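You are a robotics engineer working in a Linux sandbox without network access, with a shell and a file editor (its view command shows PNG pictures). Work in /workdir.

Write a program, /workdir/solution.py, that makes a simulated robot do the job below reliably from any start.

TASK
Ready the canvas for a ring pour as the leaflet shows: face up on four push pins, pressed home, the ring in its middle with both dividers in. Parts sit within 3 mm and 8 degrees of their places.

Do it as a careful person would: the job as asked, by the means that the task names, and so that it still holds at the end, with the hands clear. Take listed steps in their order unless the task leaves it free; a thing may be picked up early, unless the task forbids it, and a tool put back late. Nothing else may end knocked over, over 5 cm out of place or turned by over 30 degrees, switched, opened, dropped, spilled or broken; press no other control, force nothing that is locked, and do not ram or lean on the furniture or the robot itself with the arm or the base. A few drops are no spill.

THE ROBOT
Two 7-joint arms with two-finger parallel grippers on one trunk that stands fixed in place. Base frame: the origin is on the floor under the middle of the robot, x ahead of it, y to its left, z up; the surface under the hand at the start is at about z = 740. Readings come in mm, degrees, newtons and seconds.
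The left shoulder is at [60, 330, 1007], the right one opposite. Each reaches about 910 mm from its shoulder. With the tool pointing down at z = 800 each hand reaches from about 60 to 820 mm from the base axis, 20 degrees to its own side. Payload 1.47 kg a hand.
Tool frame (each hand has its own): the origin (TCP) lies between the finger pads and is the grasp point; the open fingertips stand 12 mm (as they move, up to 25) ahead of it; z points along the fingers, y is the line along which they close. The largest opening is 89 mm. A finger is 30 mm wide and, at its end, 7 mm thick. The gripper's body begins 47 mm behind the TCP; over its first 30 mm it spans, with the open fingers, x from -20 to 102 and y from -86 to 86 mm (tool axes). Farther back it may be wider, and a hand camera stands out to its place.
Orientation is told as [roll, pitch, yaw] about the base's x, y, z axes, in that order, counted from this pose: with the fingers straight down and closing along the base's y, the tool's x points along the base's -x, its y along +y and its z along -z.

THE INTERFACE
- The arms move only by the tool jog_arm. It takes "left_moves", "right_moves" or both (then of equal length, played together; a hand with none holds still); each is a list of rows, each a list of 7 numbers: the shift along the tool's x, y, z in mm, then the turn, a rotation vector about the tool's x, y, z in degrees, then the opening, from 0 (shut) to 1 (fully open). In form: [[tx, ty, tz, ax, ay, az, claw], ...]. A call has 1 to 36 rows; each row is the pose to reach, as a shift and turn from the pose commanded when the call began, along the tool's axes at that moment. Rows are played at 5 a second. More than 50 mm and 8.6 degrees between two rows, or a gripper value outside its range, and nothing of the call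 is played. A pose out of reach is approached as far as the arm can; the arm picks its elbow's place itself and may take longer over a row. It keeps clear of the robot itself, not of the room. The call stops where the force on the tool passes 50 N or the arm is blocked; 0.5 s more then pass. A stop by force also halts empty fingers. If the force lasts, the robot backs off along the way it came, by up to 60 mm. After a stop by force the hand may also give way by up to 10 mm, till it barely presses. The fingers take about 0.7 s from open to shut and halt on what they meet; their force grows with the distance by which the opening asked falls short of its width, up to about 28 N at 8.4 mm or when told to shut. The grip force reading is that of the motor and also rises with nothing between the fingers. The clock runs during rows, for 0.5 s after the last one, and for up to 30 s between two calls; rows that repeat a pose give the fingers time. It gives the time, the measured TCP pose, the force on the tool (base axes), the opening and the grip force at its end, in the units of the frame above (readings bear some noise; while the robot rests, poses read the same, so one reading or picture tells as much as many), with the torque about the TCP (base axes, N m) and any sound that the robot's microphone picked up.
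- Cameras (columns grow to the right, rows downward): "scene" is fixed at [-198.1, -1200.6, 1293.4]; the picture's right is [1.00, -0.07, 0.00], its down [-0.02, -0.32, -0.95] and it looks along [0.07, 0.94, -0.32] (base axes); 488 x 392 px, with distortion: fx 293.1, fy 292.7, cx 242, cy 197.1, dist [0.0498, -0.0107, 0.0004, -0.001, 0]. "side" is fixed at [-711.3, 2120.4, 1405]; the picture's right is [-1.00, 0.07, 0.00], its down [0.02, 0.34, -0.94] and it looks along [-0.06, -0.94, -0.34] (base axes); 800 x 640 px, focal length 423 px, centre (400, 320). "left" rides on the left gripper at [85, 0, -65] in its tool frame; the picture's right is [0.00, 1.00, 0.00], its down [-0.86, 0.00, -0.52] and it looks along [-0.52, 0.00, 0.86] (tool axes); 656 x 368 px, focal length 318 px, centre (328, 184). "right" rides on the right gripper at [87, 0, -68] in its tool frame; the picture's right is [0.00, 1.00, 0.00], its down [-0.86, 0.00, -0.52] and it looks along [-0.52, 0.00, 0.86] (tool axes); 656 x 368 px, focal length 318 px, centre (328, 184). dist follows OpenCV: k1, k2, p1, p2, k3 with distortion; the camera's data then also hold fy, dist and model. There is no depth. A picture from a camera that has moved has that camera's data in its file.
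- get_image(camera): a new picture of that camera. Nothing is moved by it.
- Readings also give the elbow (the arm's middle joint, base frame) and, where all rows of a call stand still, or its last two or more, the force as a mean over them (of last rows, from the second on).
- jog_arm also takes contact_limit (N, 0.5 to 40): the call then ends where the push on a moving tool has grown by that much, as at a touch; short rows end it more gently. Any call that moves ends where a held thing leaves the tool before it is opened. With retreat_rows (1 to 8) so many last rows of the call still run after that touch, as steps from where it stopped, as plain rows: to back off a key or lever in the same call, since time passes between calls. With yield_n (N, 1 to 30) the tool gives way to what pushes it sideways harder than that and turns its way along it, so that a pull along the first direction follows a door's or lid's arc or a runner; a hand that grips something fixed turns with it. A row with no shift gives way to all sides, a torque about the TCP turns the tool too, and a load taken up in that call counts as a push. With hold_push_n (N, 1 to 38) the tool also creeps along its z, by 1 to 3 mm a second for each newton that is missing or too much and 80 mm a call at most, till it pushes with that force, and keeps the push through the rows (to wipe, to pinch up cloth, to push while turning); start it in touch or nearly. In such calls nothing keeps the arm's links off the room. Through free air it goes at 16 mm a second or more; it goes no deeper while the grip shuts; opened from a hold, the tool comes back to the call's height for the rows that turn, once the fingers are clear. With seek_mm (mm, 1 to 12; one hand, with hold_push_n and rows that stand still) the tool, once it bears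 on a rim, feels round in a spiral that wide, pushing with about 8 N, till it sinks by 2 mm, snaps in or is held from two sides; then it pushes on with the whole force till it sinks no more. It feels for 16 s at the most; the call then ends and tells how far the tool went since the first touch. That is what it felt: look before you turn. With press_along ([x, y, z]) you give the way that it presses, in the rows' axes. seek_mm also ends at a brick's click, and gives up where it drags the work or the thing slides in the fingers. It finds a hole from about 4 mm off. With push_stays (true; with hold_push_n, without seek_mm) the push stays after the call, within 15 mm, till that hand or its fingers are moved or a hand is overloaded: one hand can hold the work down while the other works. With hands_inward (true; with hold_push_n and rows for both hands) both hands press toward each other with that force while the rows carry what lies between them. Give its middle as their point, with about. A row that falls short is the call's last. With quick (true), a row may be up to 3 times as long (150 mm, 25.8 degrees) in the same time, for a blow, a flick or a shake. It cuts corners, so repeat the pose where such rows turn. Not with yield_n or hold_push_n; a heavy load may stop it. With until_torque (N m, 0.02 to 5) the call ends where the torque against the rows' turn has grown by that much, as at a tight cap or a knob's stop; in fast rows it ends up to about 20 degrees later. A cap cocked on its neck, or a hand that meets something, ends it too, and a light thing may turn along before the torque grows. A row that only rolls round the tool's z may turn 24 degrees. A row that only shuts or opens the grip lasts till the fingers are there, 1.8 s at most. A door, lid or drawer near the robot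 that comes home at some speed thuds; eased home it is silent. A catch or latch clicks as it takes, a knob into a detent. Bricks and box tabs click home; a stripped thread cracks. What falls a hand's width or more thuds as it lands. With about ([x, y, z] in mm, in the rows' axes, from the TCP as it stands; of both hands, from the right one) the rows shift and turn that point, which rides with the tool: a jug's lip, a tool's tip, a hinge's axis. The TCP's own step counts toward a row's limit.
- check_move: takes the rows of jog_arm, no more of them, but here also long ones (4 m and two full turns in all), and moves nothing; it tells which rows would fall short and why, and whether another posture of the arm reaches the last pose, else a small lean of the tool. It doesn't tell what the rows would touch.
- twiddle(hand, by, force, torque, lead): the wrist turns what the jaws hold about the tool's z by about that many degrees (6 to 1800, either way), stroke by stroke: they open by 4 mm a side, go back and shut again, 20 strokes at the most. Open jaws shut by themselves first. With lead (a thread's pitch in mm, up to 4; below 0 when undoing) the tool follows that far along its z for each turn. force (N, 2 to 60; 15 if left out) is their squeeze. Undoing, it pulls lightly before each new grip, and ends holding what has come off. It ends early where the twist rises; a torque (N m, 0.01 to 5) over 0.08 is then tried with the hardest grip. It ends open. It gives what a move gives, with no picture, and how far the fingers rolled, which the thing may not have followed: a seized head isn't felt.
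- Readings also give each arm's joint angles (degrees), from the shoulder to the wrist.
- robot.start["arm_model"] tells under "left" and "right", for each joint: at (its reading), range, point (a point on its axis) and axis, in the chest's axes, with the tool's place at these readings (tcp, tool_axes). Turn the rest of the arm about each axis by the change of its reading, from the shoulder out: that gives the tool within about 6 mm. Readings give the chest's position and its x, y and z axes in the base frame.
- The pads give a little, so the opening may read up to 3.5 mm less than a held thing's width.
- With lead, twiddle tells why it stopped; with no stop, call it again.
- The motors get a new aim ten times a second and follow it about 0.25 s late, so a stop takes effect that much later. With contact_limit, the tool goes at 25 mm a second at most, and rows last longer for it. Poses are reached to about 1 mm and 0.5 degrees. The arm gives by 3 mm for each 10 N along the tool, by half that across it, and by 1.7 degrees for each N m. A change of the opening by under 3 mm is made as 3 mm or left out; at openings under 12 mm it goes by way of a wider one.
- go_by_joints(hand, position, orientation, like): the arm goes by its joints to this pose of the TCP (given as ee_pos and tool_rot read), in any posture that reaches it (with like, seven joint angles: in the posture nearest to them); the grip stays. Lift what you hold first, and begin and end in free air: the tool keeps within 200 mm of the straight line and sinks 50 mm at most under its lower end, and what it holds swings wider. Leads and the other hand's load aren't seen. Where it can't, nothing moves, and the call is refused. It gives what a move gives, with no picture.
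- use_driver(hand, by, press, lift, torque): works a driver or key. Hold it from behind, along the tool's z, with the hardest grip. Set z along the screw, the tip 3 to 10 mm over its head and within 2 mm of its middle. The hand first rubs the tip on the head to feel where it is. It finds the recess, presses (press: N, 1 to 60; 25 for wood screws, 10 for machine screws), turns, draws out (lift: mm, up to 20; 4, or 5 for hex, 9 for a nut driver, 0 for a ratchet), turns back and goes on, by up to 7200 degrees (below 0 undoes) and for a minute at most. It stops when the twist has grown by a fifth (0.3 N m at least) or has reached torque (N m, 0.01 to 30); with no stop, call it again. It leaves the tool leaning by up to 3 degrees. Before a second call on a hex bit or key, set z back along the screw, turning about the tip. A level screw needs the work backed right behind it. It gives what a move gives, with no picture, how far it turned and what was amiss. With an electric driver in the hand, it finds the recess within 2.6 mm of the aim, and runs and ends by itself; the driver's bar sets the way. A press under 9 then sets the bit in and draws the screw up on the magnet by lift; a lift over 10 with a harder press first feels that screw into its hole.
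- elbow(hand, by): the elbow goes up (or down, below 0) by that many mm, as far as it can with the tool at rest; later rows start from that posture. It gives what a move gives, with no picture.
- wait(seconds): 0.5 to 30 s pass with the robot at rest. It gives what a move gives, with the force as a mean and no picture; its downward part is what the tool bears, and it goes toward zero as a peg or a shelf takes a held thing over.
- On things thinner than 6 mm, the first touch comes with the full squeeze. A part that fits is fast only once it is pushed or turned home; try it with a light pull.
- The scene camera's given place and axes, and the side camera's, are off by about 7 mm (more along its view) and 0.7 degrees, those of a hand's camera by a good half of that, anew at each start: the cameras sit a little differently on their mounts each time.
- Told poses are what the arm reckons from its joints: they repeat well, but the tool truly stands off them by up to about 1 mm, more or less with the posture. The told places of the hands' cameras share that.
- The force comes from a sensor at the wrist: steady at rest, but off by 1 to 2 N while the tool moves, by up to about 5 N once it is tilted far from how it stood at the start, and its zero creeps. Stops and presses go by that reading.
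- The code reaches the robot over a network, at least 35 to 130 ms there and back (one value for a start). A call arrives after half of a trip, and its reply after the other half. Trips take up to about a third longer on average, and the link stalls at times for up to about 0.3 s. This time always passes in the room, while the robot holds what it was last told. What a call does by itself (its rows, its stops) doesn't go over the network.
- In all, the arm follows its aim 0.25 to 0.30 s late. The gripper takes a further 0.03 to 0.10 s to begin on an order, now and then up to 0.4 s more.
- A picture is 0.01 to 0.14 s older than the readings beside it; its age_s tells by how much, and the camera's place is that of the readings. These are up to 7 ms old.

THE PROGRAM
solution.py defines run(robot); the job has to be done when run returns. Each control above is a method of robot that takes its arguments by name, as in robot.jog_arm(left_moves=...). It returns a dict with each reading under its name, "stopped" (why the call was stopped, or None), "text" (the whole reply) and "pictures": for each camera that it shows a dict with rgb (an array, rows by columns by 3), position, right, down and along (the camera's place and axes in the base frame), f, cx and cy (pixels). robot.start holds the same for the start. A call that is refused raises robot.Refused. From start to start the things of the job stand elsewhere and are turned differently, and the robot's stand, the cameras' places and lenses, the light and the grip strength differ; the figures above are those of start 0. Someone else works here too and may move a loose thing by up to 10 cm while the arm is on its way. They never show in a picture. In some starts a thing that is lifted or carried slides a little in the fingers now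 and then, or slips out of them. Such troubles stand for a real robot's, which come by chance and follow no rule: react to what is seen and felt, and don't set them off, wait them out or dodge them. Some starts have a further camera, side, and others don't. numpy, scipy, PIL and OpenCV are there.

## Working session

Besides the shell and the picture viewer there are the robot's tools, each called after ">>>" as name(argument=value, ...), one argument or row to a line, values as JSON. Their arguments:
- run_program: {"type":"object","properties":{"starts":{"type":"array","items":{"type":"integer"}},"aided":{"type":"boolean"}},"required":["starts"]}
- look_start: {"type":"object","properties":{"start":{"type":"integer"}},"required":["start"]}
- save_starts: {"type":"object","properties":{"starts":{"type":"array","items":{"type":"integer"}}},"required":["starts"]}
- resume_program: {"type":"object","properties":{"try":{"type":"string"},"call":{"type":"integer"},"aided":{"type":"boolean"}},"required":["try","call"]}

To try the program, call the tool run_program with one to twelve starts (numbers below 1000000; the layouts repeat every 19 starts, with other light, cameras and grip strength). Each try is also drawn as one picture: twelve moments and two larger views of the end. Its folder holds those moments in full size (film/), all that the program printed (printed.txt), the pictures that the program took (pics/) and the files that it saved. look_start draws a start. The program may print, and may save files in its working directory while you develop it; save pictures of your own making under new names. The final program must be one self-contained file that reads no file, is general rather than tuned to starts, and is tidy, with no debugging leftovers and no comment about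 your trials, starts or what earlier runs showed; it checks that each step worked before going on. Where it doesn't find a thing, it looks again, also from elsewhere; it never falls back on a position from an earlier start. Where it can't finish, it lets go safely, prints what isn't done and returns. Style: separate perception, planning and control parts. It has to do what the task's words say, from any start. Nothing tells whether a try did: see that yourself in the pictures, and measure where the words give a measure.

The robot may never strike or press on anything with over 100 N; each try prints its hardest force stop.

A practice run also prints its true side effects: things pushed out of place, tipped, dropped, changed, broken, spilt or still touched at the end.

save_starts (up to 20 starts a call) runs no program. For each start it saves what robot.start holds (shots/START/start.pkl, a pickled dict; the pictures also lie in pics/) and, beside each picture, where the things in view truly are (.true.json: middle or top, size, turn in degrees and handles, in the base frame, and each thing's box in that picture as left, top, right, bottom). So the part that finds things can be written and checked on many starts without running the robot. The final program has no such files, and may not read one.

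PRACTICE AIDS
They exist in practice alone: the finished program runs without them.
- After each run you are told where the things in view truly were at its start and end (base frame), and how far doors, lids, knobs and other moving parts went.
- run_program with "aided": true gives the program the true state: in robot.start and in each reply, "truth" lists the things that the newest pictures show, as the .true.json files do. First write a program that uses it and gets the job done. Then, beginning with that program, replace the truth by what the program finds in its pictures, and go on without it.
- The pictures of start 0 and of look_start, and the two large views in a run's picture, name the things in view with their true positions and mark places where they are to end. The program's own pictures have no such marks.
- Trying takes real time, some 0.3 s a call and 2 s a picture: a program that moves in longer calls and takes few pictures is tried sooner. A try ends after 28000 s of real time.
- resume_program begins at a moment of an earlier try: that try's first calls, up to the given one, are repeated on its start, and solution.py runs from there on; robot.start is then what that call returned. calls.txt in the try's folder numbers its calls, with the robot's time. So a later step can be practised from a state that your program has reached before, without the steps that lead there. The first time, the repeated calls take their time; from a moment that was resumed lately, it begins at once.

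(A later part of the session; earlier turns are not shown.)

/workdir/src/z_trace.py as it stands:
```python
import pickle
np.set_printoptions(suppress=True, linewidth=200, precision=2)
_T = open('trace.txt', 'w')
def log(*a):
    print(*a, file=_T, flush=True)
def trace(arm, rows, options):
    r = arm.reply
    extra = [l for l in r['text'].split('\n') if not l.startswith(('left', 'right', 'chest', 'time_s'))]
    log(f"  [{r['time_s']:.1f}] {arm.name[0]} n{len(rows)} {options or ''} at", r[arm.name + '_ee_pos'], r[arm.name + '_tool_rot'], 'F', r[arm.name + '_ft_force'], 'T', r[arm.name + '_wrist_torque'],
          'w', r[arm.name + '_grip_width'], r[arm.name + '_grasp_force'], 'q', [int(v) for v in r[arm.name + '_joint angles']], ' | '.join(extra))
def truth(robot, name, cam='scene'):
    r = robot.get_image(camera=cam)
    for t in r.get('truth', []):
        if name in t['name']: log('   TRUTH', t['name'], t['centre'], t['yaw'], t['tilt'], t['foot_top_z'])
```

```bash
cd /workdir && cat > tr.sh <<'E'
#!/bin/bash
# tr.sh run from to : trace between times ; without times only the log lines
f=$(ls -d runs/$1* | head -1)/trace.txt
if [ -z "$2" ]; then grep -v "^  \[" $f | cut -c1-220; else
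awk -v a=$2 -v b=$3 '/^  \[/{t=substr($1,2)+0} t>=a&&t<=b' $f | grep -v "'rest'" | sed "s/the commanded pose now lies.*//; s/the force on the tool changed by as much as was asked/TOUCH/" | cut -c1-${4:-330}; fi
E
chmod +x tr.sh; ./tr.sh 007 | head -40; ./tr.sh 007 85 180 400
```

```text
calibrated left [422.02 -10.12 763.95] -0.5978374431865257 0.9888888888888889 [  1.25   1.18 -12.94  -0.4   -0.33   0.44  -0.  ]
calibrated right [421.93 -11.55 764.04] 0.019950218934760934 0.9861111111111112 [ 1.25 -1.35 -3.63 -0.2   0.22 -0.11 -0.  ]
block 0.980260968208313 [402.53 219.81 758.  ] -0.5808050668795669
ring 0.5093643665313721 [ 286.2  -214.18  792.  ]
pink [ 463.01 -201.64  805.99] 0.4817504674522363
teal [ 461.85 -269.99  805.97] 0.9307526078184158
frame [420.36 -10.67 764.  ] -0.6044602436660583 0.8472222222222222
spots [array([391.55, 350.09, 755.45]), array([492.93, 267.39, 755.45]), array([488.52, 213.22, 755.45]), array([328.21, 215.73, 755.45])]
pin [390.33 339.83 754.74] [ 0.08 -0.99  0.09] 0.95
block [400.87 217.15 758.  ] -1.022326375015237 0.2013888888888889
passing grip 30.0 0.0
last look 0.9287695288658142 [0.54 0.04 0.  ]
held left [-10.31  -0.39  16.44] [ 1.   -0.04 -0.08] change [ 0.03 -0.55 -1.09] [26.94 -0.61 -4.07] 0.76
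depth 12.950213334536024
frame [422.21 -10.9  764.  ] 0.1615281910894825 0.4722222222222222
held right [-0.31  0.55 33.61] [0.01 0.01 1.  ] change [0.05 0.06 0.34] [-0.73  0.44  0.79] 0.78
tip off [-0.11  0.9   2.5 ]
depth 5.894604429843071 [ 0.  -0.4  0.5]
pressed 10.47055140065197 [-6.5 -5.1 34.8]
pressed 10.461789198658721 [-5.  -4.1 35.3]
pressed 10.555152674897272 [-3.4 -3.2 35.6]
MISS the right hand was stopped on its way
frame [427.14  -6.32 764.  ] 0.6417478478345905 0.4722222222222222
spots [array([493.38, 267.06, 755.45]), array([489.2 , 214.15, 755.45]), array([327.26, 215.95, 755.45])]
pin [495.32 259.28 754.56] [ 0.38 -0.92  0.09] 0.9
pin [479.48 207.8  755.27] [-0.8  -0.59  0.1 ] 0.86
block [401.8  220.12 758.  ] -0.5425261317563348 0.8888888888888888
passing grip 30.0 0.8
last look 0.9242753386497498 [-0.16  0.39  0.34]
held left [-8.57 -0.45 16.74] [ 1.   -0.01 -0.08] change [-0.06 -0.42 -0.92] [26.61 -0.59 -3.  ] 0.68
depth 11.687217985260036
frame [428.94  -6.19 764.  ] 1.0453444748197795 0.375
held right [ 0.93  0.63 35.51] [0.01 0.02 1.  ] change [0.49 0.95 0.86] [-1.12  0.18 -0.73] 0.78
tip off [-0.13  0.16  2.79]
depth 6.216112383611062 [-0.4  0.   0.9]
pressed 13.115303360739972 [-4.1 -5.7 35.4]
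pressed 13.21332684302888 [-3.1 -4.  36. ]
pressed 13.211586653812674 [-3.8 -4.8 37.8]
MISS the right hand didn't reach its aim
MISS the left hand didn't reach its aim
  [87.2] r n21  at [422.2, -83.6, 932.2] [-24.8, 19.9, -179.9] F [0.3, 0.3, -0.1] T [-0.04, 0.04, 0.02] w 88.9 0.1 q [60, -20, -29, 154, 7, 15, 18] 
calibrated right [421.93 -11.55 764.04] 0.019950218934760934 0.9861111111111112 [ 1.25 -1.35 -3.63 -0.2   0.22 -0.11 -0.  ]
  [90.1] r n4  at [422.7, -83.6, 1000.0] [-25.0, 20.1, -180.0] F [0.3, 0.0, -0.5] T [0.02, 0.01, 0.03] w 88.9 0.0 q [54, -27, -22, 148, 2, 28, 24] 
  [92.5] r n0 {'unwind': array([-18., -36.,  -3., 136.,   2.,  70., -21.])} at [380.4, -441.5, 1060.2] [0.1, 10.1, 179.9] F [0.2, 0.3, 0.2] T [-0.06, 0.03, 0.0] w 88.9 0.1 q [-18, -35, -2, 135, 2, 70, -20] 
  [94.5] l n7  at [403.3, 219.3, 1073.5] [-0.1, 30.6, -179.8] F [-0.6, 0.3, 0.4] T [-0.03, -0.05, -0.02] w 88.9 0.1 q [-4, -50, 21, 148, 12, 50, 9] 
block 0.980260968208313 [402.53 219.81 758.  ] -0.5808050668795669
  [98.7] r n10  at [400.4, -180.7, 1074.5] [-0.1, 30.9, 179.8] F [0.2, -0.1, -0.1] T [-0.03, 0.0, 0.03] w 88.9 0.1 q [-7, -50, 29, 145, 16, 50, 11] 
ring 0.5093643665313721 [ 286.2  -214.18  792.  ]
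pink [ 463.01 -201.64  805.99] 0.4817504674522363
teal [ 461.85 -269.99  805.97] 0.9307526078184158
  [101.3] l n3  at [402.1, 160.4, 1073.8] [-0.1, 30.6, -179.8] F [-0.1, 0.1, 0.0] T [-0.01, -0.03, -0.01] w 88.9 0.0 q [-5, -47, 31, 143, 14, 50, 16] 
frame [420.36 -10.67 764.  ] -0.6044602436660583 0.8472222222222222
spots [array([391.55, 350.09, 755.45]), array([492.93, 267.39, 755.45]), array([488.52, 213.22, 755.45]), array([328.21, 215.73, 755.45])]
  [105.5] r n10  at [379.5, -440.9, 1059.7] [0.0, 10.0, -179.7] F [0.1, -0.1, -0.1] T [-0.01, -0.01, 0.0] w 88.9 0.1 q [-17, -35, -3, 136, 1, 70, -20] 
  [110.1] l n19  at [391.5, 364.8, 850.4] [0.4, 14.9, 90.1] F [-0.2, -0.2, -0.4] T [0.03, -0.04, 0.01] w 88.9 0.1 q [16, -14, -30, 151, 10, 45, -110] 
  [117.6] l n27  at [390.9, 342.6, 850.6] [-5.5, 8.5, -121.9] F [-0.3, 0.4, -0.7] T [-0.04, -0.04, 0.0] w 88.9 0.0 q [-8, -15, 11, 154, -10, 42, 69] 
  [120.3] l n10  at [390.8, 337.7, 850.5] [-0.4, 15.2, -90.3] F [-0.2, 0.2, -0.3] T [0.0, -0.03, 0.0] w 88.9 0.0 q [-13, -15, 20, 153, -14, 43, 106] 
pin [390.33 339.83 754.74] [ 0.08 -0.99  0.09] 0.95
block [400.87 217.15 758.  ] -1.022326375015237 0.2013888888888889
passing grip 30.0 0.0
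  [123.3] l n2  at [390.9, 337.6, 878.9] [-0.2, 15.2, -89.9] F [0.0, 0.8, 0.0] T [-0.1, 0.0, 0.0] w 88.9 0.0 q [-12, -19, 19, 151, -11, 49, 104] 
  [129.6] l n27  at [390.9, 332.0, 879.2] [-1.2, -2.3, 121.5] F [0.1, 0.2, -0.3] T [-0.03, 0.0, 0.0] w 45.4 0.1 q [12, -20, -11, 152, -8, 48, -51] 
  [132.1] l n9  at [390.9, 330.5, 879.3] [0.2, -0.1, 94.6] F [0.1, 0.3, -0.3] T [-0.04, 0.01, 0.0] w 45.4 0.0 q [16, -20, -16, 152, -8, 48, -79] 
  [133.4] l n3  at [390.0, 331.0, 811.6] [0.3, -0.2, 94.7] F [-0.2, 0.5, 0.5] T [-0.08, -0.04, 0.0] w 45.4 0.0 q [17, -9, -18, 156, -5, 33, -81] 
last look 0.9287695288658142 [0.54 0.04 0.  ]
  [136.1] l n1  at [391.9, 330.8, 802.0] [0.2, -0.2, 94.7] F [-0.2, 0.2, 0.1] T [-0.03, -0.04, 0.01] w 29.9 0.2 q [18, -7, -18, 156, -5, 30, -81] 
  [137.0] l n1  at [391.3, 331.0, 794.9] [-0.3, 0.4, 94.1] F [-0.1, 0.3, -0.1] T [-0.04, -0.02, 0.01] w 29.9 0.1 q [18, -6, -19, 157, -3, 28, -83] 
  [139.4] l n8 {'contact_limit': 4.0} at [390.7, 330.2, 772.6] [-0.3, 0.4, 94.1] F [-0.2, 0.0, 0.1] T [0.0, -0.05, 0.0] w 29.9 0.0 q [19, -1, -19, 157, 0, 23, -85] 
  [141.1] l n4  at [390.4, 330.3, 772.3] [-0.3, 0.4, 94.2] F [-0.5, 0.1, 0.3] T [-0.01, -0.08, 0.0] w 18.4 27.4 q [19, -1, -19, 157, 0, 23, -85] 
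  [142.8] l n5  at [390.2, 329.8, 859.3] [-0.2, 0.4, 94.2] F [-0.3, 0.4, -0.5] T [-0.05, -0.05, 0.0] w 18.4 27.6 q [16, -18, -17, 154, -7, 43, -80] 
  [148.9] l n27  at [415.4, 65.1, 858.2] [24.2, -34.3, -128.4] F [-0.3, 0.1, 0.1] T [0.0, -0.05, 0.03] w 18.4 27.5 q [27, 0, -2, 143, 69, 39, 26] 
  [151.6] l n10  at [420.6, 9.3, 859.1] [0.6, -49.3, -90.4] F [-0.4, 0.6, -0.1] T [-0.06, -0.05, 0.05] w 18.4 28.2 q [29, 6, 0, 138, 83, 41, 48] 
  [152.5] l n1  at [421.0, 9.9, 841.5] [0.6, -49.3, -90.4] F [-0.3, 0.4, 0.2] T [-0.01, -0.04, 0.04] w 18.4 27.8 q [28, 9, 0, 138, 86, 41, 45] 
  [157.4] r n21  at [419.4, -61.1, 930.9] [0.3, -45.2, 89.8] F [0.0, -0.4, -0.1] T [0.06, 0.01, 0.01] w 31.7 0.0 q [-4, -9, 25, 141, 66, 51, 64] 
  [158.5] r n2  at [419.7, -61.4, 888.5] [0.2, -45.2, 89.9] F [0.6, 0.0, 0.0] T [0.0, 0.07, 0.06] w 31.7 0.1 q [-3, -2, 25, 142, 70, 45, 58] 
held left [-10.31  -0.39  16.44] [ 1.   -0.04 -0.08] change [ 0.03 -0.55 -1.09] [26.94 -0.61 -4.07] 0.76
depth 12.950213334536024
  [162.2] r n1  at [423.1, -53.9, 881.3] [1.6, -45.3, 90.6] F [0.6, 0.1, -0.4] T [0.05, 0.07, 0.07] w 31.7 0.0 q [-3, 0, 25, 140, 68, 45, 58] 
  [163.1] r n1  at [422.1, -49.9, 876.9] [2.6, -45.3, 89.4] F [0.2, 0.2, -0.3] T [0.04, 0.04, 0.04] w 31.7 0.1 q [-2, 1, 26, 139, 69, 44, 58] 
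  [164.0] r n1  at [422.3, -44.8, 873.4] [1.8, -45.3, 90.5] F [0.5, 0.1, -0.1] T [0.03, 0.08, 0.07] w 31.7 0.0 q [-2, 2, 26, 139, 69, 43, 57] 
  [165.9] r n6 {'contact_limit': 4.0} at [421.9, -34.7, 862.1] [1.8, -45.3, 90.4] F [0.0, 0.0, 0.0] T [0.02, 0.02, 0.01] w 31.7 0.1 q [-1, 4, 27, 139, 71, 41, 56] 
  [167.8] r n4  at [422.1, -34.8, 862.1] [1.7, -45.3, 90.4] F [0.7, 0.1, 0.1] T [0.0, 0.0, 0.01] w 15.5 27.9 q [-1, 4, 27, 139, 71, 41, 56] 
  [169.7] l n4  at [420.7, 9.7, 841.8] [0.6, -49.3, -90.4] F [-0.2, 0.3, -0.4] T [-0.07, -0.03, 0.03] w 35.6 0.0 q [28, 9, 0, 138, 86, 41, 45] 
  [171.2] l n4  at [419.8, 47.7, 873.6] [0.6, -49.3, -90.4] F [-0.2, -0.1, 0.2] T [0.05, -0.03, 0.03] w 35.6 0.0 q [25, 1, -2, 142, 77, 45, 50] 
  [172.0] l n1  at [420.0, 47.5, 878.4] [0.6, -49.3, -90.4] F [-0.6, 0.1, 0.1] T [0.01, -0.08, 0.07] w 35.6 0.1 q [25, 0, -2, 142, 77, 45, 51] 
  [174.0] l n6  at [508.4, 167.4, 879.9] [-0.2, -38.1, -89.7] F [-0.9, 0.4, 0.0] T [-0.04, -0.12, 0.1] w 88.9 0.0 q [16, 7, -11, 128, 52, 53, 59] 
  [174.9] l n1  at [508.2, 167.4, 865.3] [-0.3, -38.2, -89.7] F [0.2, 0.3, 0.3] T [-0.02, 0.0, -0.01] w 88.9 0.1 q [16, 9, -11, 128, 53, 52, 57] 
  [177.6] r n10  at [508.1, 73.2, 844.5] [-0.1, 0.0, 90.1] F [-0.1, -0.1, -0.5] T [0.01, 0.0, 0.01] w 15.5 27.8 q [32, 33, 11, 92, -7, 54, 136] 
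  [178.7] r n1  at [508.3, 72.6, 822.2] [0.0, 0.0, 90.0] F [0.4, -0.2, -0.5] T [0.04, 0.05, 0.01] w 15.5 28.2 q [32, 35, 11, 93, -8, 52, 136] 
```

```bash
cd /workdir && ./tr.sh 007 180 215 600; echo; ./tr.sh 007 270 320 600
```

```text
frame [422.21 -10.9  764.  ] 0.1615281910894825 0.4722222222222222
held right [-0.31  0.55 33.61] [0.01 0.01 1.  ] change [0.05 0.06 0.34] [-0.73  0.44  0.79] 0.78
  [182.3] r n1  at [508.4, 74.2, 818.7] [-0.9, -0.6, 90.0] F [0.5, 0.0, 0.1] T [0.02, 0.06, 0.0] w 15.5 27.3 q [32, 34, 11, 94, -8, 50, 137] 
  [183.2] r n1  at [508.5, 74.3, 814.1] [-0.8, 0.0, 90.0] F [0.3, -0.5, 0.0] T [0.08, 0.02, 0.02] w 15.5 27.6 q [33, 35, 10, 94, -8, 50, 137] 
  [184.1] r n1  at [508.2, 75.2, 811.7] [-0.8, -0.5, 90.0] F [0.1, -0.5, -0.1] T [0.08, -0.01, 0.02] w 15.5 28.1 q [33, 35, 11, 94, -8, 49, 137] 
tip off [-0.11  0.9   2.5 ]
  [186.9] r n11 {'contact_limit': 12.0} at [508.6, 77.6, 803.3] [-1.1, -0.9, 90.1] F [0.0, -0.4, 0.5] T [0.06, -0.02, 0.0] w 15.5 27.4 q [33, 36, 10, 94, -8, 48, 137] stopped in row 10 (right hand): TOUCH; 
depth 5.894604429843071 [ 0.  -0.4  0.5]
  [190.5] r n15 {'hold_push_n': 36.0} at [513.5, 84.2, 798.7] [-1.9, -1.7, 90.1] F [-6.5, -5.1, 34.8] T [-0.13, 0.35, -0.04] w 15.5 27.6 q [33, 37, 10, 93, -8, 46, 137] 
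pressed 10.47055140065197 [-6.5 -5.1 34.8]
  [194.2] r n15 {'hold_push_n': 36.0} at [514.9, 85.1, 798.7] [-2.1, -1.9, 90.1] F [-5.0, -4.1, 35.3] T [-0.1, 0.34, -0.04] w 15.5 27.6 q [33, 37, 10, 93, -8, 46, 137] 
pressed 10.461789198658721 [-5.  -4.1 35.3]
  [197.9] r n15 {'hold_push_n': 36.0} at [515.3, 85.8, 798.6] [-2.3, -2.0, 90.1] F [-3.4, -3.2, 35.6] T [-0.08, 0.27, -0.03] w 15.5 27.5 q [33, 37, 10, 93, -8, 46, 137] 
pressed 10.555152674897272 [-3.4 -3.2 35.6]
  [200.9] r n4  at [515.7, 85.9, 799.4] [-2.3, -2.1, 90.1] F [0.3, -0.3, -0.1] T [0.04, 0.03, 0.01] w 32.4 0.1 q [34, 37, 10, 93, -8, 46, 137] 
  [201.9] r n4  at [513.5, 82.5, 789.0] [-1.4, -1.5, 90.0] F [0.3, -0.9, 1.3] T [0.01, 0.05, 0.02] w 32.4 0.1 q [34, 38, 10, 93, -8, 46, 137] stops so far: 1, the hardest at 50 N | stopped in row 3 (right hand): the force on the tool passed its limit at 50 N (the readings are from after the stop); the commanded pose is now the measured one
MISS the right hand was stopped on its way
  [203.4] l n4  at [507.8, 167.3, 865.2] [-0.3, -38.2, -89.7] F [-0.4, 0.2, 0.1] T [-0.01, -0.06, 0.03] w 88.9 0.1 q [16, 9, -11, 128, 53, 52, 57] stops so far: 1, the hardest at 50 N
  [204.9] l n4  at [508.2, 192.1, 896.6] [-0.2, -38.1, -89.7] F [-0.7, -0.4, 0.1] T [0.05, -0.1, 0.07] w 88.9 0.0 q [14, 5, -13, 127, 49, 56, 60] stops so far: 1, the hardest at 50 N
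  [206.4] r n4  at [513.2, 82.9, 789.0] [-1.4, -1.5, 90.1] F [0.8, -1.3, 1.4] T [0.01, 0.06, 0.04] w 32.4 0.1 q [34, 38, 10, 93, -8, 46, 137] stops so far: 1, the hardest at 50 N
  [207.9] r n4  at [511.8, 81.3, 828.7] [-1.5, -1.6, 90.0] F [0.2, -0.3, -0.2] T [0.04, 0.01, 0.0] w 32.4 0.0 q [33, 34, 10, 93, -7, 50, 136] stops so far: 1, the hardest at 50 N
  [213.2] l n23  at [402.3, 160.4, 1074.7] [0.3, 30.9, -179.5] F [-0.2, 0.3, -0.1] T [-0.04, -0.04, -0.02] w 88.9 0.0 q [16, -41, 14, 144, -7, 48, 33] stops so far: 1, the hardest at 50 N
frame [427.14  -6.32 764.  ] 0.6417478478345905 0.4722222222222222
spots [array([493.38, 267.06, 755.45]), array([489.2 , 214.15, 755.45]), array([327.26, 215.95, 755.45])]

  [271.1] l n4  at [428.2, 12.2, 842.6] [-0.1, -49.6, -89.8] F [-0.6, 0.2, 0.1] T [0.0, -0.08, 0.07] w 35.6 0.1 q [24, 9, 3, 137, 84, 42, 45] stops so far: 1, the hardest at 50 N
  [272.6] l n4  at [428.4, 50.4, 875.6] [-0.1, -49.6, -89.7] F [-0.7, 0.2, 0.5] T [0.03, -0.08, 0.06] w 35.6 0.3 q [21, 2, 0, 140, 76, 46, 50] stops so far: 1, the hardest at 50 N
  [273.5] l n1  at [428.2, 50.1, 879.5] [0.0, -49.6, -89.9] F [-0.9, 0.1, 0.1] T [0.0, -0.12, 0.11] w 35.6 0.0 q [21, 1, 0, 140, 76, 46, 51] stops so far: 1, the hardest at 50 N
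  [275.5] l n6  at [340.3, 170.6, 879.6] [0.0, -37.6, -89.9] F [-0.8, -0.3, 0.1] T [0.05, -0.11, 0.07] w 88.9 0.0 q [14, -24, -4, 161, 50, 47, 63] stops so far: 1, the hardest at 50 N
  [276.5] l n1  at [340.4, 170.7, 866.7] [-0.1, -37.6, -89.9] F [-0.4, -0.4, 0.0] T [0.04, -0.07, 0.04] w 88.9 0.1 q [15, -22, -5, 162, 53, 45, 60] stops so far: 1, the hardest at 50 N
  [279.0] r n9  at [339.9, 78.5, 845.0] [-0.2, -0.4, 90.1] F [0.3, -0.1, -0.3] T [0.02, 0.03, 0.01] w 15.5 28.0 q [53, 13, 2, 121, 0, 44, 146] stops so far: 1, the hardest at 50 N
  [279.8] r n1  at [339.3, 78.9, 824.6] [0.3, -0.4, 90.2] F [0.6, 0.0, -0.4] T [0.01, 0.06, 0.01] w 15.5 28.1 q [55, 16, 0, 121, 0, 41, 144] stops so far: 1, the hardest at 50 N
frame [428.94  -6.19 764.  ] 1.0453444748197795 0.375
held right [ 0.93  0.63 35.51] [0.01 0.02 1.  ] change [0.49 0.95 0.86] [-1.12  0.18 -0.73] 0.78
  [283.5] r n1  at [341.3, 78.6, 820.5] [-0.9, -0.3, 90.1] F [0.1, -0.2, -0.6] T [0.03, 0.01, 0.01] w 15.5 28.1 q [56, 16, 0, 122, 0, 40, 145] stops so far: 1, the hardest at 50 N
  [284.4] r n1  at [340.9, 77.9, 816.5] [-1.0, -0.9, 89.7] F [0.4, -0.4, -0.4] T [0.05, 0.04, 0.01] w 15.5 28.1 q [56, 16, 0, 123, 0, 38, 146] stops so far: 1, the hardest at 50 N
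  [285.4] r n1  at [340.9, 78.7, 813.9] [-1.0, -0.4, 90.2] F [0.7, -0.5, -0.3] T [0.07, 0.1, 0.02] w 15.5 28.3 q [56, 17, 0, 122, 0, 39, 145] stops so far: 1, the hardest at 50 N
tip off [-0.13  0.16  2.79]
  [288.0] r n11 {'contact_limit': 12.0} at [341.3, 79.7, 804.9] [-1.0, -0.8, 90.3] F [-0.4, 0.0, 0.9] T [0.15, 0.08, 0.02] w 15.5 27.3 q [56, 18, 0, 123, 0, 37, 145] stops so far: 1, the hardest at 50 N | stopped in row 10 (right hand): TOUCH; 
depth 6.216112383611062 [-0.4  0.   0.9]
  [291.8] r n15 {'hold_push_n': 36.0} at [345.2, 85.5, 798.0] [-1.5, -1.6, 90.2] F [-4.1, -5.7, 35.4] T [-0.11, 0.34, -0.04] w 15.5 27.4 q [56, 19, 0, 122, 0, 35, 145] stops so far: 1, the hardest at 50 N
pressed 13.115303360739972 [-4.1 -5.7 35.4]
  [295.5] r n15 {'hold_push_n': 36.0} at [346.0, 86.4, 797.9] [-1.6, -1.8, 90.2] F [-3.1, -4.0, 36.0] T [-0.09, 0.28, -0.03] w 15.5 27.5 q [56, 19, 0, 122, 0, 35, 145] stops so far: 1, the hardest at 50 N
pressed 13.21332684302888 [-3.1 -4.  36. ]
  [299.2] r n15 {'hold_push_n': 36.0} at [346.6, 87.1, 797.9] [-1.7, -1.9, 90.2] F [-3.8, -4.8, 37.8] T [-0.09, 0.27, -0.04] w 15.5 28.3 q [56, 19, 0, 122, 0, 35, 145] stops so far: 1, the hardest at 50 N
pressed 13.211586653812674 [-3.8 -4.8 37.8]
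  [301.7] r n4  at [346.2, 86.0, 798.2] [-1.7, -2.0, 90.2] F [0.4, -0.5, -0.4] T [0.08, 0.04, 0.01] w 32.4 0.1 q [56, 19, 0, 122, 0, 34, 145] stops so far: 1, the hardest at 50 N
  [303.2] r n4  at [341.8, 79.6, 819.1] [-0.9, -0.5, 90.2] F [0.5, -0.2, -0.7] T [0.04, 0.07, 0.01] w 32.4 0.1 q [56, 16, 0, 122, 0, 40, 145] stops so far: 1, the hardest at 50 N
MISS the right hand didn't reach its aim
  [304.7] l n4  at [340.3, 170.4, 866.6] [-0.1, -37.6, -89.9] F [-0.7, 0.1, 0.3] T [0.01, -0.09, 0.06] w 88.9 0.1 q [15, -22, -5, 162, 53, 45, 60] stops so far: 1, the hardest at 50 N
  [306.2] l n4  at [340.5, 195.2, 898.6] [0.0, -37.6, -89.8] F [-0.8, 0.0, 0.1] T [0.0, -0.11, 0.07] w 88.9 0.0 q [10, -28, -7, 161, 44, 53, 65] stops so far: 1, the hardest at 50 N
  [307.7] r n4  at [341.9, 79.8, 819.0] [-0.9, -0.5, 90.2] F [0.4, -0.2, -0.5] T [0.04, 0.05, 0.01] w 32.4 0.1 q [56, 16, 0, 122, 0, 40, 145] stops so far: 1, the hardest at 50 N
  [309.2] r n4  at [340.9, 80.3, 859.9] [-1.0, -0.5, 90.2] F [0.3, -0.3, -0.3] T [0.06, 0.02, 0.01] w 32.4 0.1 q [56, 12, 0, 120, 0, 46, 145] stops so far: 1, the hardest at 50 N
  [313.3] l n23  at [390.7, 165.1, 1041.3] [15.3, 22.1, -160.0] F [-0.8, 0.3, 0.3] T [-0.04, -0.12, 0.0] w 88.9 0.0 q [12, -43, 14, 149, 7, 46, 38] stops so far: 1, the hardest at 50 N
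MISS the left hand didn't reach its aim
  [314.9] l n4  at [390.5, 165.1, 1041.1] [15.3, 22.1, -159.9] F [-0.8, 0.4, 0.3] T [-0.05, -0.11, -0.01] w 88.9 0.0 q [12, -43, 14, 149, 7, 46, 38] stops so far: 1, the hardest at 50 N
  [315.8] l n4  at [390.5, 165.1, 1041.1] [15.3, 22.1, -159.9] F [-0.8, 0.3, 0.2] T [-0.04, -0.12, 0.0] w 88.9 0.0 q [12, -43, 14, 149, 7, 46, 38] stops so far: 1, the hardest at 50 N
```

View /workdir/runs/007_start0/film.png

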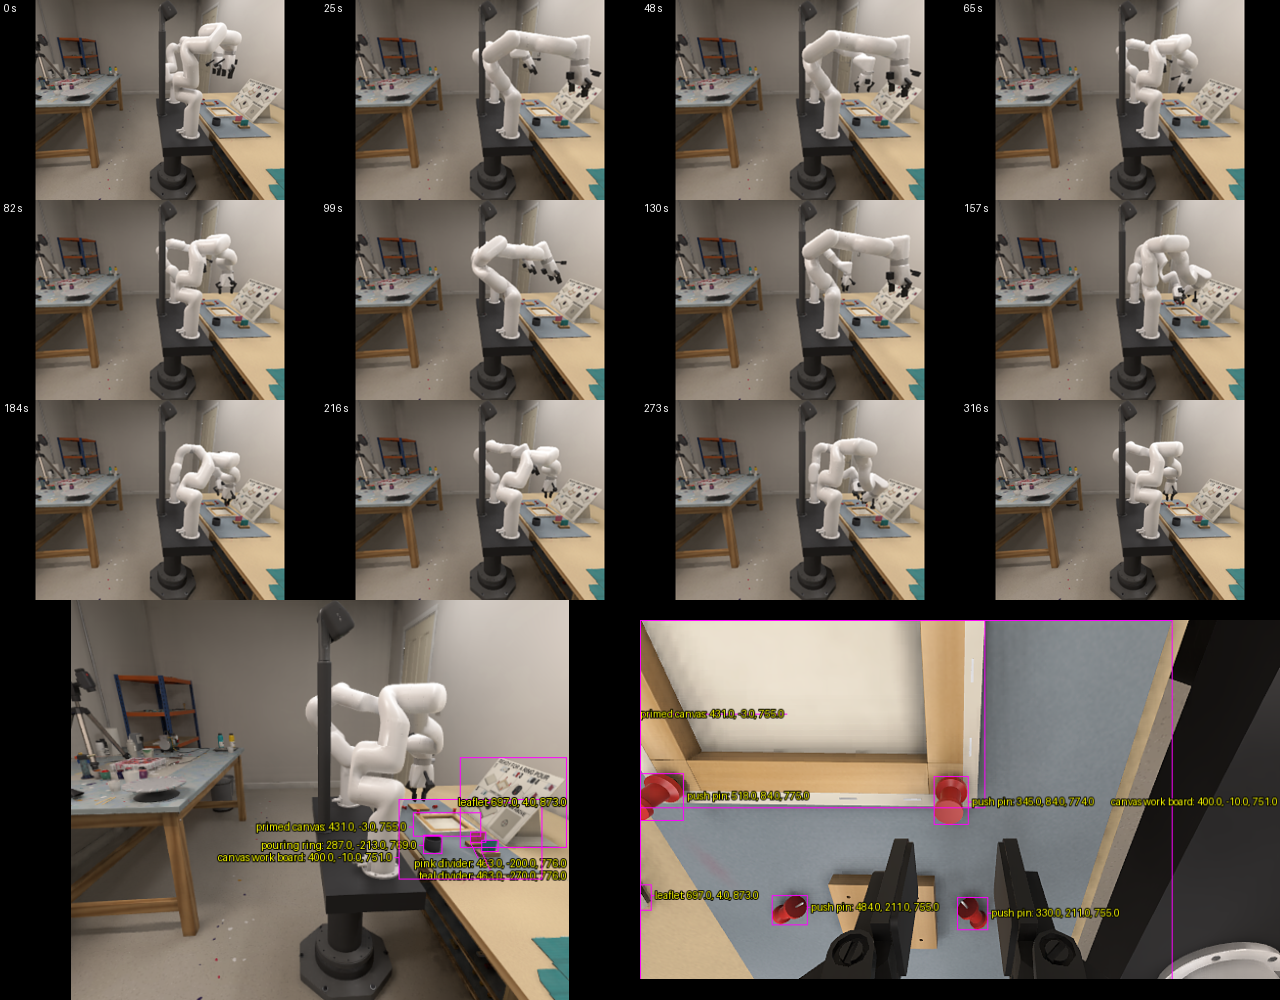

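```bash
cd /workdir; ls; wc -l src/*.py; cat mk.sh tr.sh x1.py; cat src/a_head.py src/a_const.py src/b_geom.py
```

```text
crop.py
e1.py
e2.py
e3.py
kin.py
lib0.py
mk.sh
mont.py
mp.py
off.py
ortho.py
pics
runs
shots
solution.py
src
start0
t1.py
t10.py
t2.py
t3.py
t4.py
t5.py
t6.py
t7.py
t8.py
t9.py
tab.py
tr.sh
v
x0.py
x1.py
   26 src/a_const.py
   16 src/a_head.py
   64 src/b_geom.py
  261 src/c_vision.py
  340 src/d_parts.py
   87 src/e_kin.py
  122 src/f_plan.py
  186 src/g_arm.py
  307 src/h_job.py
   14 src/z_trace.py
 1423 total
#!/bin/bash
cat src/a_head.py src/a_const.py src/b_geom.py src/c_vision.py src/d_parts.py src/e_kin.py src/f_plan.py src/g_arm.py src/z_trace.py "$@" > solution.py
python -c "import ast;ast.parse(open('solution.py').read())"
#!/bin/bash
# tr.sh run from to : trace between times ; without times only the log lines
f=$(ls -d runs/$1* | head -1)/trace.txt
if [ -z "$2" ]; then grep -v "^  \[" $f | cut -c1-220; else
awk -v a=$2 -v b=$3 '/^  \[/{t=substr($1,2)+0} t>=a&&t<=b' $f | grep -v "'rest'" | sed "s/the commanded pose now lies.*//; s/the force on the tool changed by as much as was asked/TOUCH/" | cut -c1-${4:-330}; fi
def run(robot):
    job=Job(robot)
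    job.survey()
    job.set_pins()
    pickle.dump(job.scene,open('scene.pkl','wb')) if False else None
    for a in job.arms: job.park(a)
"""Ready a canvas for a ring pour.

One hand picks each lying push pin and passes it to the other, which presses it into a corner of
the frame. The hands then turn the canvas over between them, the ring goes into the middle, and
the pink and the teal divider go into the ring. All lengths are mm, in the robot's base frame.
"""
import copy
from dataclasses import dataclass

import cv2
import numpy as np
from scipy import ndimage
from scipy.optimize import least_squares
from scipy.spatial import cKDTree
from scipy.spatial.transform import Rotation

# The things of the job
TABLE_Z, BOARD_Z = 740.0, 746.0
BOARD_HALF = np.array([167.5, 380.0])
BLOCK_HALF, BLOCK_HEIGHT = 42.0, 12.0
BLOCK_ON_BOARD = 230.0                      # how far the wooden block stands left of the board's middle
CANVAS_HALF, CANVAS_HEIGHT = 101.6, 18.0
WOOD_HALF, WELL_HALF, HOLE_HALF = 92.6, 73.5, 86.3
CLOTH = 1.5
PIN_PROFILE = np.array([[-20.5, 7.95], [-17.6, 7.95], [-15.2, 5.7],    # (place on the axis, radius), head first
                        [-4.0, 6.0], [-1.55, 9.45], [1.55, 9.45]])
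PIN_HEAD, (PIN_SEAT, PIN_RADIUS), PIN_TIP = PIN_PROFILE[0, 0], PIN_PROFILE[-1], 11.55
PIN_LENGTH = PIN_SEAT - PIN_HEAD            # what stands out of the frame
RING_RADIUS, RING_HEIGHT = 28.9, 46.0
RIB_HALF, RIB_SPAN = 4.0, (22.0, 25.0)        # the ribs to each side of a groove, at the ring's top
DIVIDER_HALF, DIVIDER_HEIGHT = 25.5, 60.0
STAND_HALF, STAND_HEIGHT = (35.5, 16.0), 16.0

# The grippers
FULL_OPENING = 89.0
PAD_HALF = 15.0
FINGER_REACH = np.array([[0, 19, 30, 45, 60, 70, 89], [24.5, 25.3, 25.1, 23.7, 21.2, 18.8, 12.5]])
CAMERA_PLACE = np.array([86.0, 0.0, -66.5])
CAMERA_SIGHT = np.array([-0.517, 0.0, 0.856])
TRAVEL_Z = 880.0


# ======================================================================================
# Geometry
# ======================================================================================

EX, EY, EZ = np.eye(3)
TOOL_DOWN = np.diag([-1.0, 1.0, -1.0])


class Miss(Exception):
    """A step went wrong, and may be tried again after a new look."""


def unit(v):
    v = np.asarray(v, float)
    return v / np.linalg.norm(v)


def heading(degrees):
    a = np.radians(degrees)
    return np.array([np.cos(a), np.sin(a), 0.0])


def bearing(v):
    return np.degrees(np.arctan2(v[1], v[0]))


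def wrap(degrees, period=360.0):
    return (degrees + period / 2) % period - period / 2


def turn(axis, degrees):
    return Rotation.from_rotvec(unit(axis) * np.radians(degrees)).as_matrix()


def rotvec(matrix):
    return Rotation.from_matrix(matrix).as_rotvec(degrees=True)


def frame(z, x):
    """Axes (as columns) with the given z, and x as near to the given one as may be."""
    z = unit(z)
    x = unit(x - z * np.dot(x, z))
    return np.column_stack([x, np.cross(z, x), z])


def tool_axes(yaw, pitch=0.0, roll=0.0):
    return Rotation.from_euler("xyz", [roll, pitch, yaw], degrees=True).as_matrix() @ TOOL_DOWN


def at_height(point, z):
    return np.array([point[0], point[1], z], float)




def level(v):
    return unit(at_height(v, 0.0))


def gap(a, b):
    """The distance between two places, seen from above."""
    return np.linalg.norm((np.asarray(a) - b)[..., :2], axis=-1)
```

```bash
cd /workdir; cat src/c_vision.py
```

```text
# ======================================================================================
# Perception: cameras
# ======================================================================================

class Mount:
    """How a hand camera truly sits, as a correction to what the robot tells of it."""

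    SPREAD = np.array([4.0, 4.0, 6.0, 0.6, 0.6, 0.6, 0.01])

    def __init__(self):
        self.error = np.zeros(7)    # shift, turn (degrees), relative focal length
        self.gains = np.ones(3, np.float32)    # white balance


class View:
    """A picture, with its camera's place and the corners of the gripper's parts that stand before it."""

    def __init__(self, picture, mount, offset=0.0, fingers=()):
        rgb = np.asarray(picture["rgb"])
        self.focal, self.centre = float(picture["f"]), np.array([picture["cx"], picture["cy"]], float)
        if picture.get("dist") is not None:
            lens = np.array([[self.focal, 0, self.centre[0]], [0, picture.get("fy", self.focal), self.centre[1]], [0, 0, 1]])
            ideal = lens.copy()
            ideal[1, 1] = self.focal
            rgb = cv2.undistort(rgb, lens, np.asarray(picture["dist"], float), None, ideal)
        self.rgb = rgb.astype(np.float32)
        self.told_position = np.array(picture["position"], float) - offset
        self.told_axes = Rotation.from_matrix(
            np.column_stack([picture["right"], picture["down"], picture["along"]])).as_matrix()
        self.grey = self.rgb.mean(axis=2)
        shades = np.log(cv2.GaussianBlur(self.rgb, (0, 0), 0.7) * mount.gains + 8)
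        self.red, self.blue = shades[..., 0] - shades[..., 1], shades[..., 2] - shades[..., 1]    # each against green
        self.mount, self.fingers = mount, fingers

    def camera(self):
        error = self.mount.error
        axes = self.told_axes @ Rotation.from_rotvec(error[3:6], degrees=True).as_matrix()
        return self.told_position + self.told_axes @ error[:3], axes, self.focal * (1 + error[6])

    @property
    def position(self):
        return self.camera()[0]

    def project(self, points):
        position, axes, focal = self.camera()
        local = (np.asarray(points) - position) @ axes
        return self.centre - 0.5 + focal * local[..., :2] / np.maximum(local[..., 2:], 1.0)

    def scale(self, point):
        """Pixels to a mm at that place."""
        return self.focal / np.linalg.norm(point - self.position)

    def rays(self, pixels):
        _, axes, focal = self.camera()
        flat = (np.asarray(pixels, float) - self.centre + 0.5) / focal
        rays = np.concatenate([flat, np.ones_like(flat[..., :1])], -1) @ axes.T
        return rays / np.linalg.norm(rays, axis=-1, keepdims=True)

    def on_level(self, pixels, z):
        rays, position = self.rays(pixels), self.position
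        return position + rays * (z - position[2]) / np.minimum(rays[..., 2:], -1e-3)

    def holds(self, pixels, border=3):
        height, width = self.rgb.shape[:2]
        return ((pixels[..., 0] > border) & (pixels[..., 0] < width - 1 - border)
                & (pixels[..., 1] > border) & (pixels[..., 1] < height - 1 - border))

    def plan(self, image, centre, reach, step, fill=0.0):
        """The image as a square map of the level through centre: rows along x, columns along y."""
        ticks = np.arange(-reach, reach + step / 2, step)
        grid = np.stack(np.meshgrid(ticks, ticks, [0.0], indexing="ij"), -1)[:, :, 0] + centre
        pixels = self.project(grid).astype(np.float32)
        return cv2.remap(image, pixels[..., 0], pixels[..., 1], cv2.INTER_LINEAR, borderValue=fill), grid

    def colours(self, pixels):
        return np.stack([sample(self.rgb[..., c], pixels) for c in range(3)], -1)

    def cover(self, hulls, shape, origin=(0, 0)):
        """The pixels that convex solids cover."""
        mask = np.zeros(shape, np.uint8)
        for hull in hulls:
            corners = np.round(np.clip(self.project(hull) - origin, -3000, 3000) * 8).astype(np.int32)
            cv2.fillConvexPoly(mask, cv2.convexHull(corners), 1, shift=3)
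        return mask

    def on_finger(self, pixels):
        """Whether pixels are as dark as the grippers' fingers."""
        return sample(self.grey, pixels) < 0.33 * np.median(self.grey)


def sample(image, pixels):
    return ndimage.map_coordinates(image, [pixels[..., 1], pixels[..., 0]], order=1, mode="nearest")


def find_edges(view, image, points, tangents, outwards, reach, least):
    """Where the image rises most steeply, going outwards across a model's edge.

    Gives the pixels, the edge's normals in the picture, and which of the points have such a rise.
    """
    pixels = view.project(points)
    along = view.project(points + 0.1 * tangents) - pixels
    along /= np.linalg.norm(along, axis=1, keepdims=True) + 1e-9
    normals = along[:, ::-1] * [1, -1]
    normals *= np.sign(np.sum(normals * (view.project(points + 0.1 * outwards) - pixels), 1))[:, None]
    steps = np.arange(-reach - 3, reach + 3.01, 0.25)
    spots = (pixels[:, None, None] + normals[:, None, None] * steps[:, None, None]
             + along[:, None, None] * np.arange(-1.5, 1.6, 1.0)[:, None])
    slope = 4 * ndimage.gaussian_filter1d(sample(image, spots).mean(2), 3.0, axis=1, order=1, mode="nearest")
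    peak = 12 + np.argmax(slope[:, 12:-12], axis=1)
    before, top, after = (slope[np.arange(len(peak)), peak + k] for k in (-1, 0, 1))
    offset = steps[peak] + 0.125 * np.clip((after - before) / np.maximum(2 * top - before - after, 1e-9), -1, 1)
    found = pixels + normals * offset[:, None]
    return found, normals, (top > least) & (top >= before) & (top >= after) & view.holds(found)


def colour_step(view, found, normals):
    """Moves edge pixels to where the colour is half way between that of the two sides."""
    steps = np.arange(-2.5, 2.51, 0.25)
    colours = view.colours(found[:, None] + normals[:, None] * steps[:, None])
    change = colours[:, -1] - colours[:, 0]
    share = np.sum((colours - colours[:, :1]) * change[:, None], -1) / (np.sum(change ** 2, -1)[:, None] + 1e-6)
    return found + normals * (2.625 - 0.25 * np.clip(share, 0, 1).sum(1))[:, None]


def edge_misfit(view, points, found, normals):
    return np.sum((view.project(points) - found) * normals, axis=1)


# ======================================================================================
# Perception: the canvas
# ======================================================================================

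class Square:
    """A level square: the middle of its top face, and its turn."""

    def __init__(self, centre, yaw):
        self.centre, self.yaw = np.array(centre, float), float(yaw)

    @property
    def axes(self):
        return turn(EZ, self.yaw)

    def point(self, x, y, z=0.0):
        return self.centre + self.axes @ [x, y, z]

    def local(self, points):
        return (np.asarray(points) - self.centre) @ self.axes

    def within(self, point, half):
        return bool(np.all(np.abs(self.local(point)[:2]) < half))

    def top(self, half, inner=-1.0):
        """Points all over a top face of that half size, leaving out a hole of the half size inner."""
        ticks = [np.linspace(-h, h, int(h / 2) + 2) for h in np.broadcast_to(half, 2)]
        grid = np.stack(np.meshgrid(*ticks, [0.0]), -1).reshape(-1, 3)
        return self.centre + grid[np.abs(grid).max(1) > inner] @ self.axes.T

    def outline(self, half, count=18):
        """Points round a square of that half side, with their tangents and outward directions."""
        spots = np.linspace(-half + 8, half - 8, count)
        outwards = np.repeat([heading(self.yaw + 90 * k) for k in range(4)], count, axis=0)
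        tangents = np.cross(EZ, outwards)
        return self.centre + half * outwards + np.tile(spots, 4)[:, None] * tangents, tangents, outwards


def match_square(view, image, z, zones, step=3.0):
    """The best match of a square pattern on a level. zones: (from, to, value) by distance from its middle."""
    middle = view.on_level(view.centre, z)
    plan, grid = view.plan(image, middle, 450, step, fill=float(np.median(image)))
    size = int(max(zone[1] for zone in zones) * 1.42 / step)
    ticks = np.arange(-size, size + 1) * step
    x, y = np.meshgrid(ticks, ticks, indexing="ij")
    best = (-1.0, None)
    for yaw in range(-45, 45, 3):
        c, s, _ = heading(yaw)
        distance = np.maximum(abs(x * c + y * s), abs(y * c - x * s))
        pattern, mask = np.zeros(x.shape, np.float32), np.zeros(x.shape, np.float32)
        for near, far, value in zones:
            zone = (distance >= near) & (distance < far)
            pattern[zone], mask[zone] = value, 1
        pattern = (pattern - pattern[mask > 0].mean()) * mask
        total, squares = (cv2.matchTemplate(p, mask, cv2.TM_CCORR) for p in (plan, plan * plan))
        spread = np.maximum(squares - total * total / mask.sum(), 0) + mask.sum() * 0.03 ** 2
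        score = cv2.matchTemplate(plan, pattern, cv2.TM_CCORR) / np.sqrt(spread * np.sum(pattern ** 2))
        i, j = np.unravel_index(np.argmax(score), score.shape)
        if score[i, j] > best[0]:
            best = (float(score[i, j]), Square(grid[i + size, j + size], yaw))
    return best


def spot_frame(view):
    """The face-down canvas, roughly: a wooden square between white cloth. Gives (score, square)."""
    return match_square(view, view.red - view.blue, BOARD_Z + CANVAS_HEIGHT,
                        [(0, WELL_HALF - 12, 0.0), (WELL_HALF + 2, WOOD_HALF - 2, 1.0), (WOOD_HALF + 2, 108, -0.1)])


def spot_block(view):
    """The wooden block on the blue board, roughly. Gives (score, square)."""
    return match_square(view, view.blue, BOARD_Z + BLOCK_HEIGHT,
                        [(0, BLOCK_HALF - 2, 0.0), (BLOCK_HALF + 6, BLOCK_HALF + 26, 1.0)])


def frame_edges(view, square, reach):
    """Where the wood of the frame meets the cloth that is folded over it."""
    points, tangents, outwards = square.outline(WOOD_HALF)
    found, normals, good = find_edges(view, np.log(view.rgb[..., 2] + 8), points, tangents, outwards, reach, 0.05)
    warmth, grey = view.red - view.blue, view.grey
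    inner, outer = (view.project(points + d * outwards) - view.project(points) + found for d in (-4.0, 4.0))
    good &= (sample(warmth, inner) - sample(warmth, outer) > 0.15) & (sample(grey, inner) > 0.4 * sample(grey, outer))
    return square.local(points), found, normals, good


def edges_on_board(view, square, reach, half, height):
    """The outline of a box against the board: its far top edges and its near bottom edges."""
    points, tangents, outwards = square.outline(half)
    points[np.sum((view.position - points) * outwards, 1) > 0, 2] -= height
    blueness = view.blue - view.red
    found, normals, good = find_edges(view, blueness, points, tangents, outwards, reach, 0.025)
    found = colour_step(view, found, normals)
    good &= (sample(blueness, found + 4 * normals) > 0.1) & ~view.on_finger(found - 3 * normals)
    return square.local(points), found, normals, good


def block_edges(view, square, reach):
    return edges_on_board(view, square, reach, BLOCK_HALF, BLOCK_HEIGHT)


def fit_square(views, square, edges_of, reaches=(7, 3), mounts=(), free_height=False):
    """Fits a square, and the given mounts with it, to its edges in the views.

    Gives the square and the share of its outline that was seen where it should be.
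    """
    for reach in reaches:
        edges = [edges_of(view, square, reach) for view in views]
        begin, loose = square, np.array([1.0, 1.0, free_height])

        def misfit(x):
            for k, mount in enumerate(mounts):
                mount.error = x[4 + 7 * k:11 + 7 * k].copy()
            trial = Square(begin.centre + x[:3] * loose, begin.yaw + x[3])
            parts = [edge_misfit(view, trial.centre + points @ trial.axes.T, found, normals)[good]
                     for view, (points, found, normals, good) in zip(views, edges)]
            parts += [mount.error / Mount.SPREAD for mount in mounts]
            return np.concatenate(parts + [0.02 * x[:4]])

        guess = np.concatenate([np.zeros(4)] + [mount.error for mount in mounts])
        scale = np.concatenate([np.ones(4)] + [Mount.SPREAD for _ in mounts])
        x = least_squares(misfit, guess, loss="soft_l1", f_scale=0.7, x_scale=scale).x
        errors = misfit(x)[:sum(edge[3].sum() for edge in edges)]
        square = Square(begin.centre + x[:3] * loose, begin.yaw + x[3])
    return square, np.sum(np.abs(errors) < 1.2) / sum(len(edge[3]) for edge in edges)


def white_balance(views, square):
    """The gains that make the cloth inside the frame white."""
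    points = np.concatenate([square.outline(half)[0] for half in (20, 35, 50)]) - [0, 0, 16]
    colours = np.concatenate([view.colours(view.project(points)) for view in views])
    white = np.median(colours / colours.mean(axis=1, keepdims=True), axis=0)
    return (1 / white).astype(np.float32)
```

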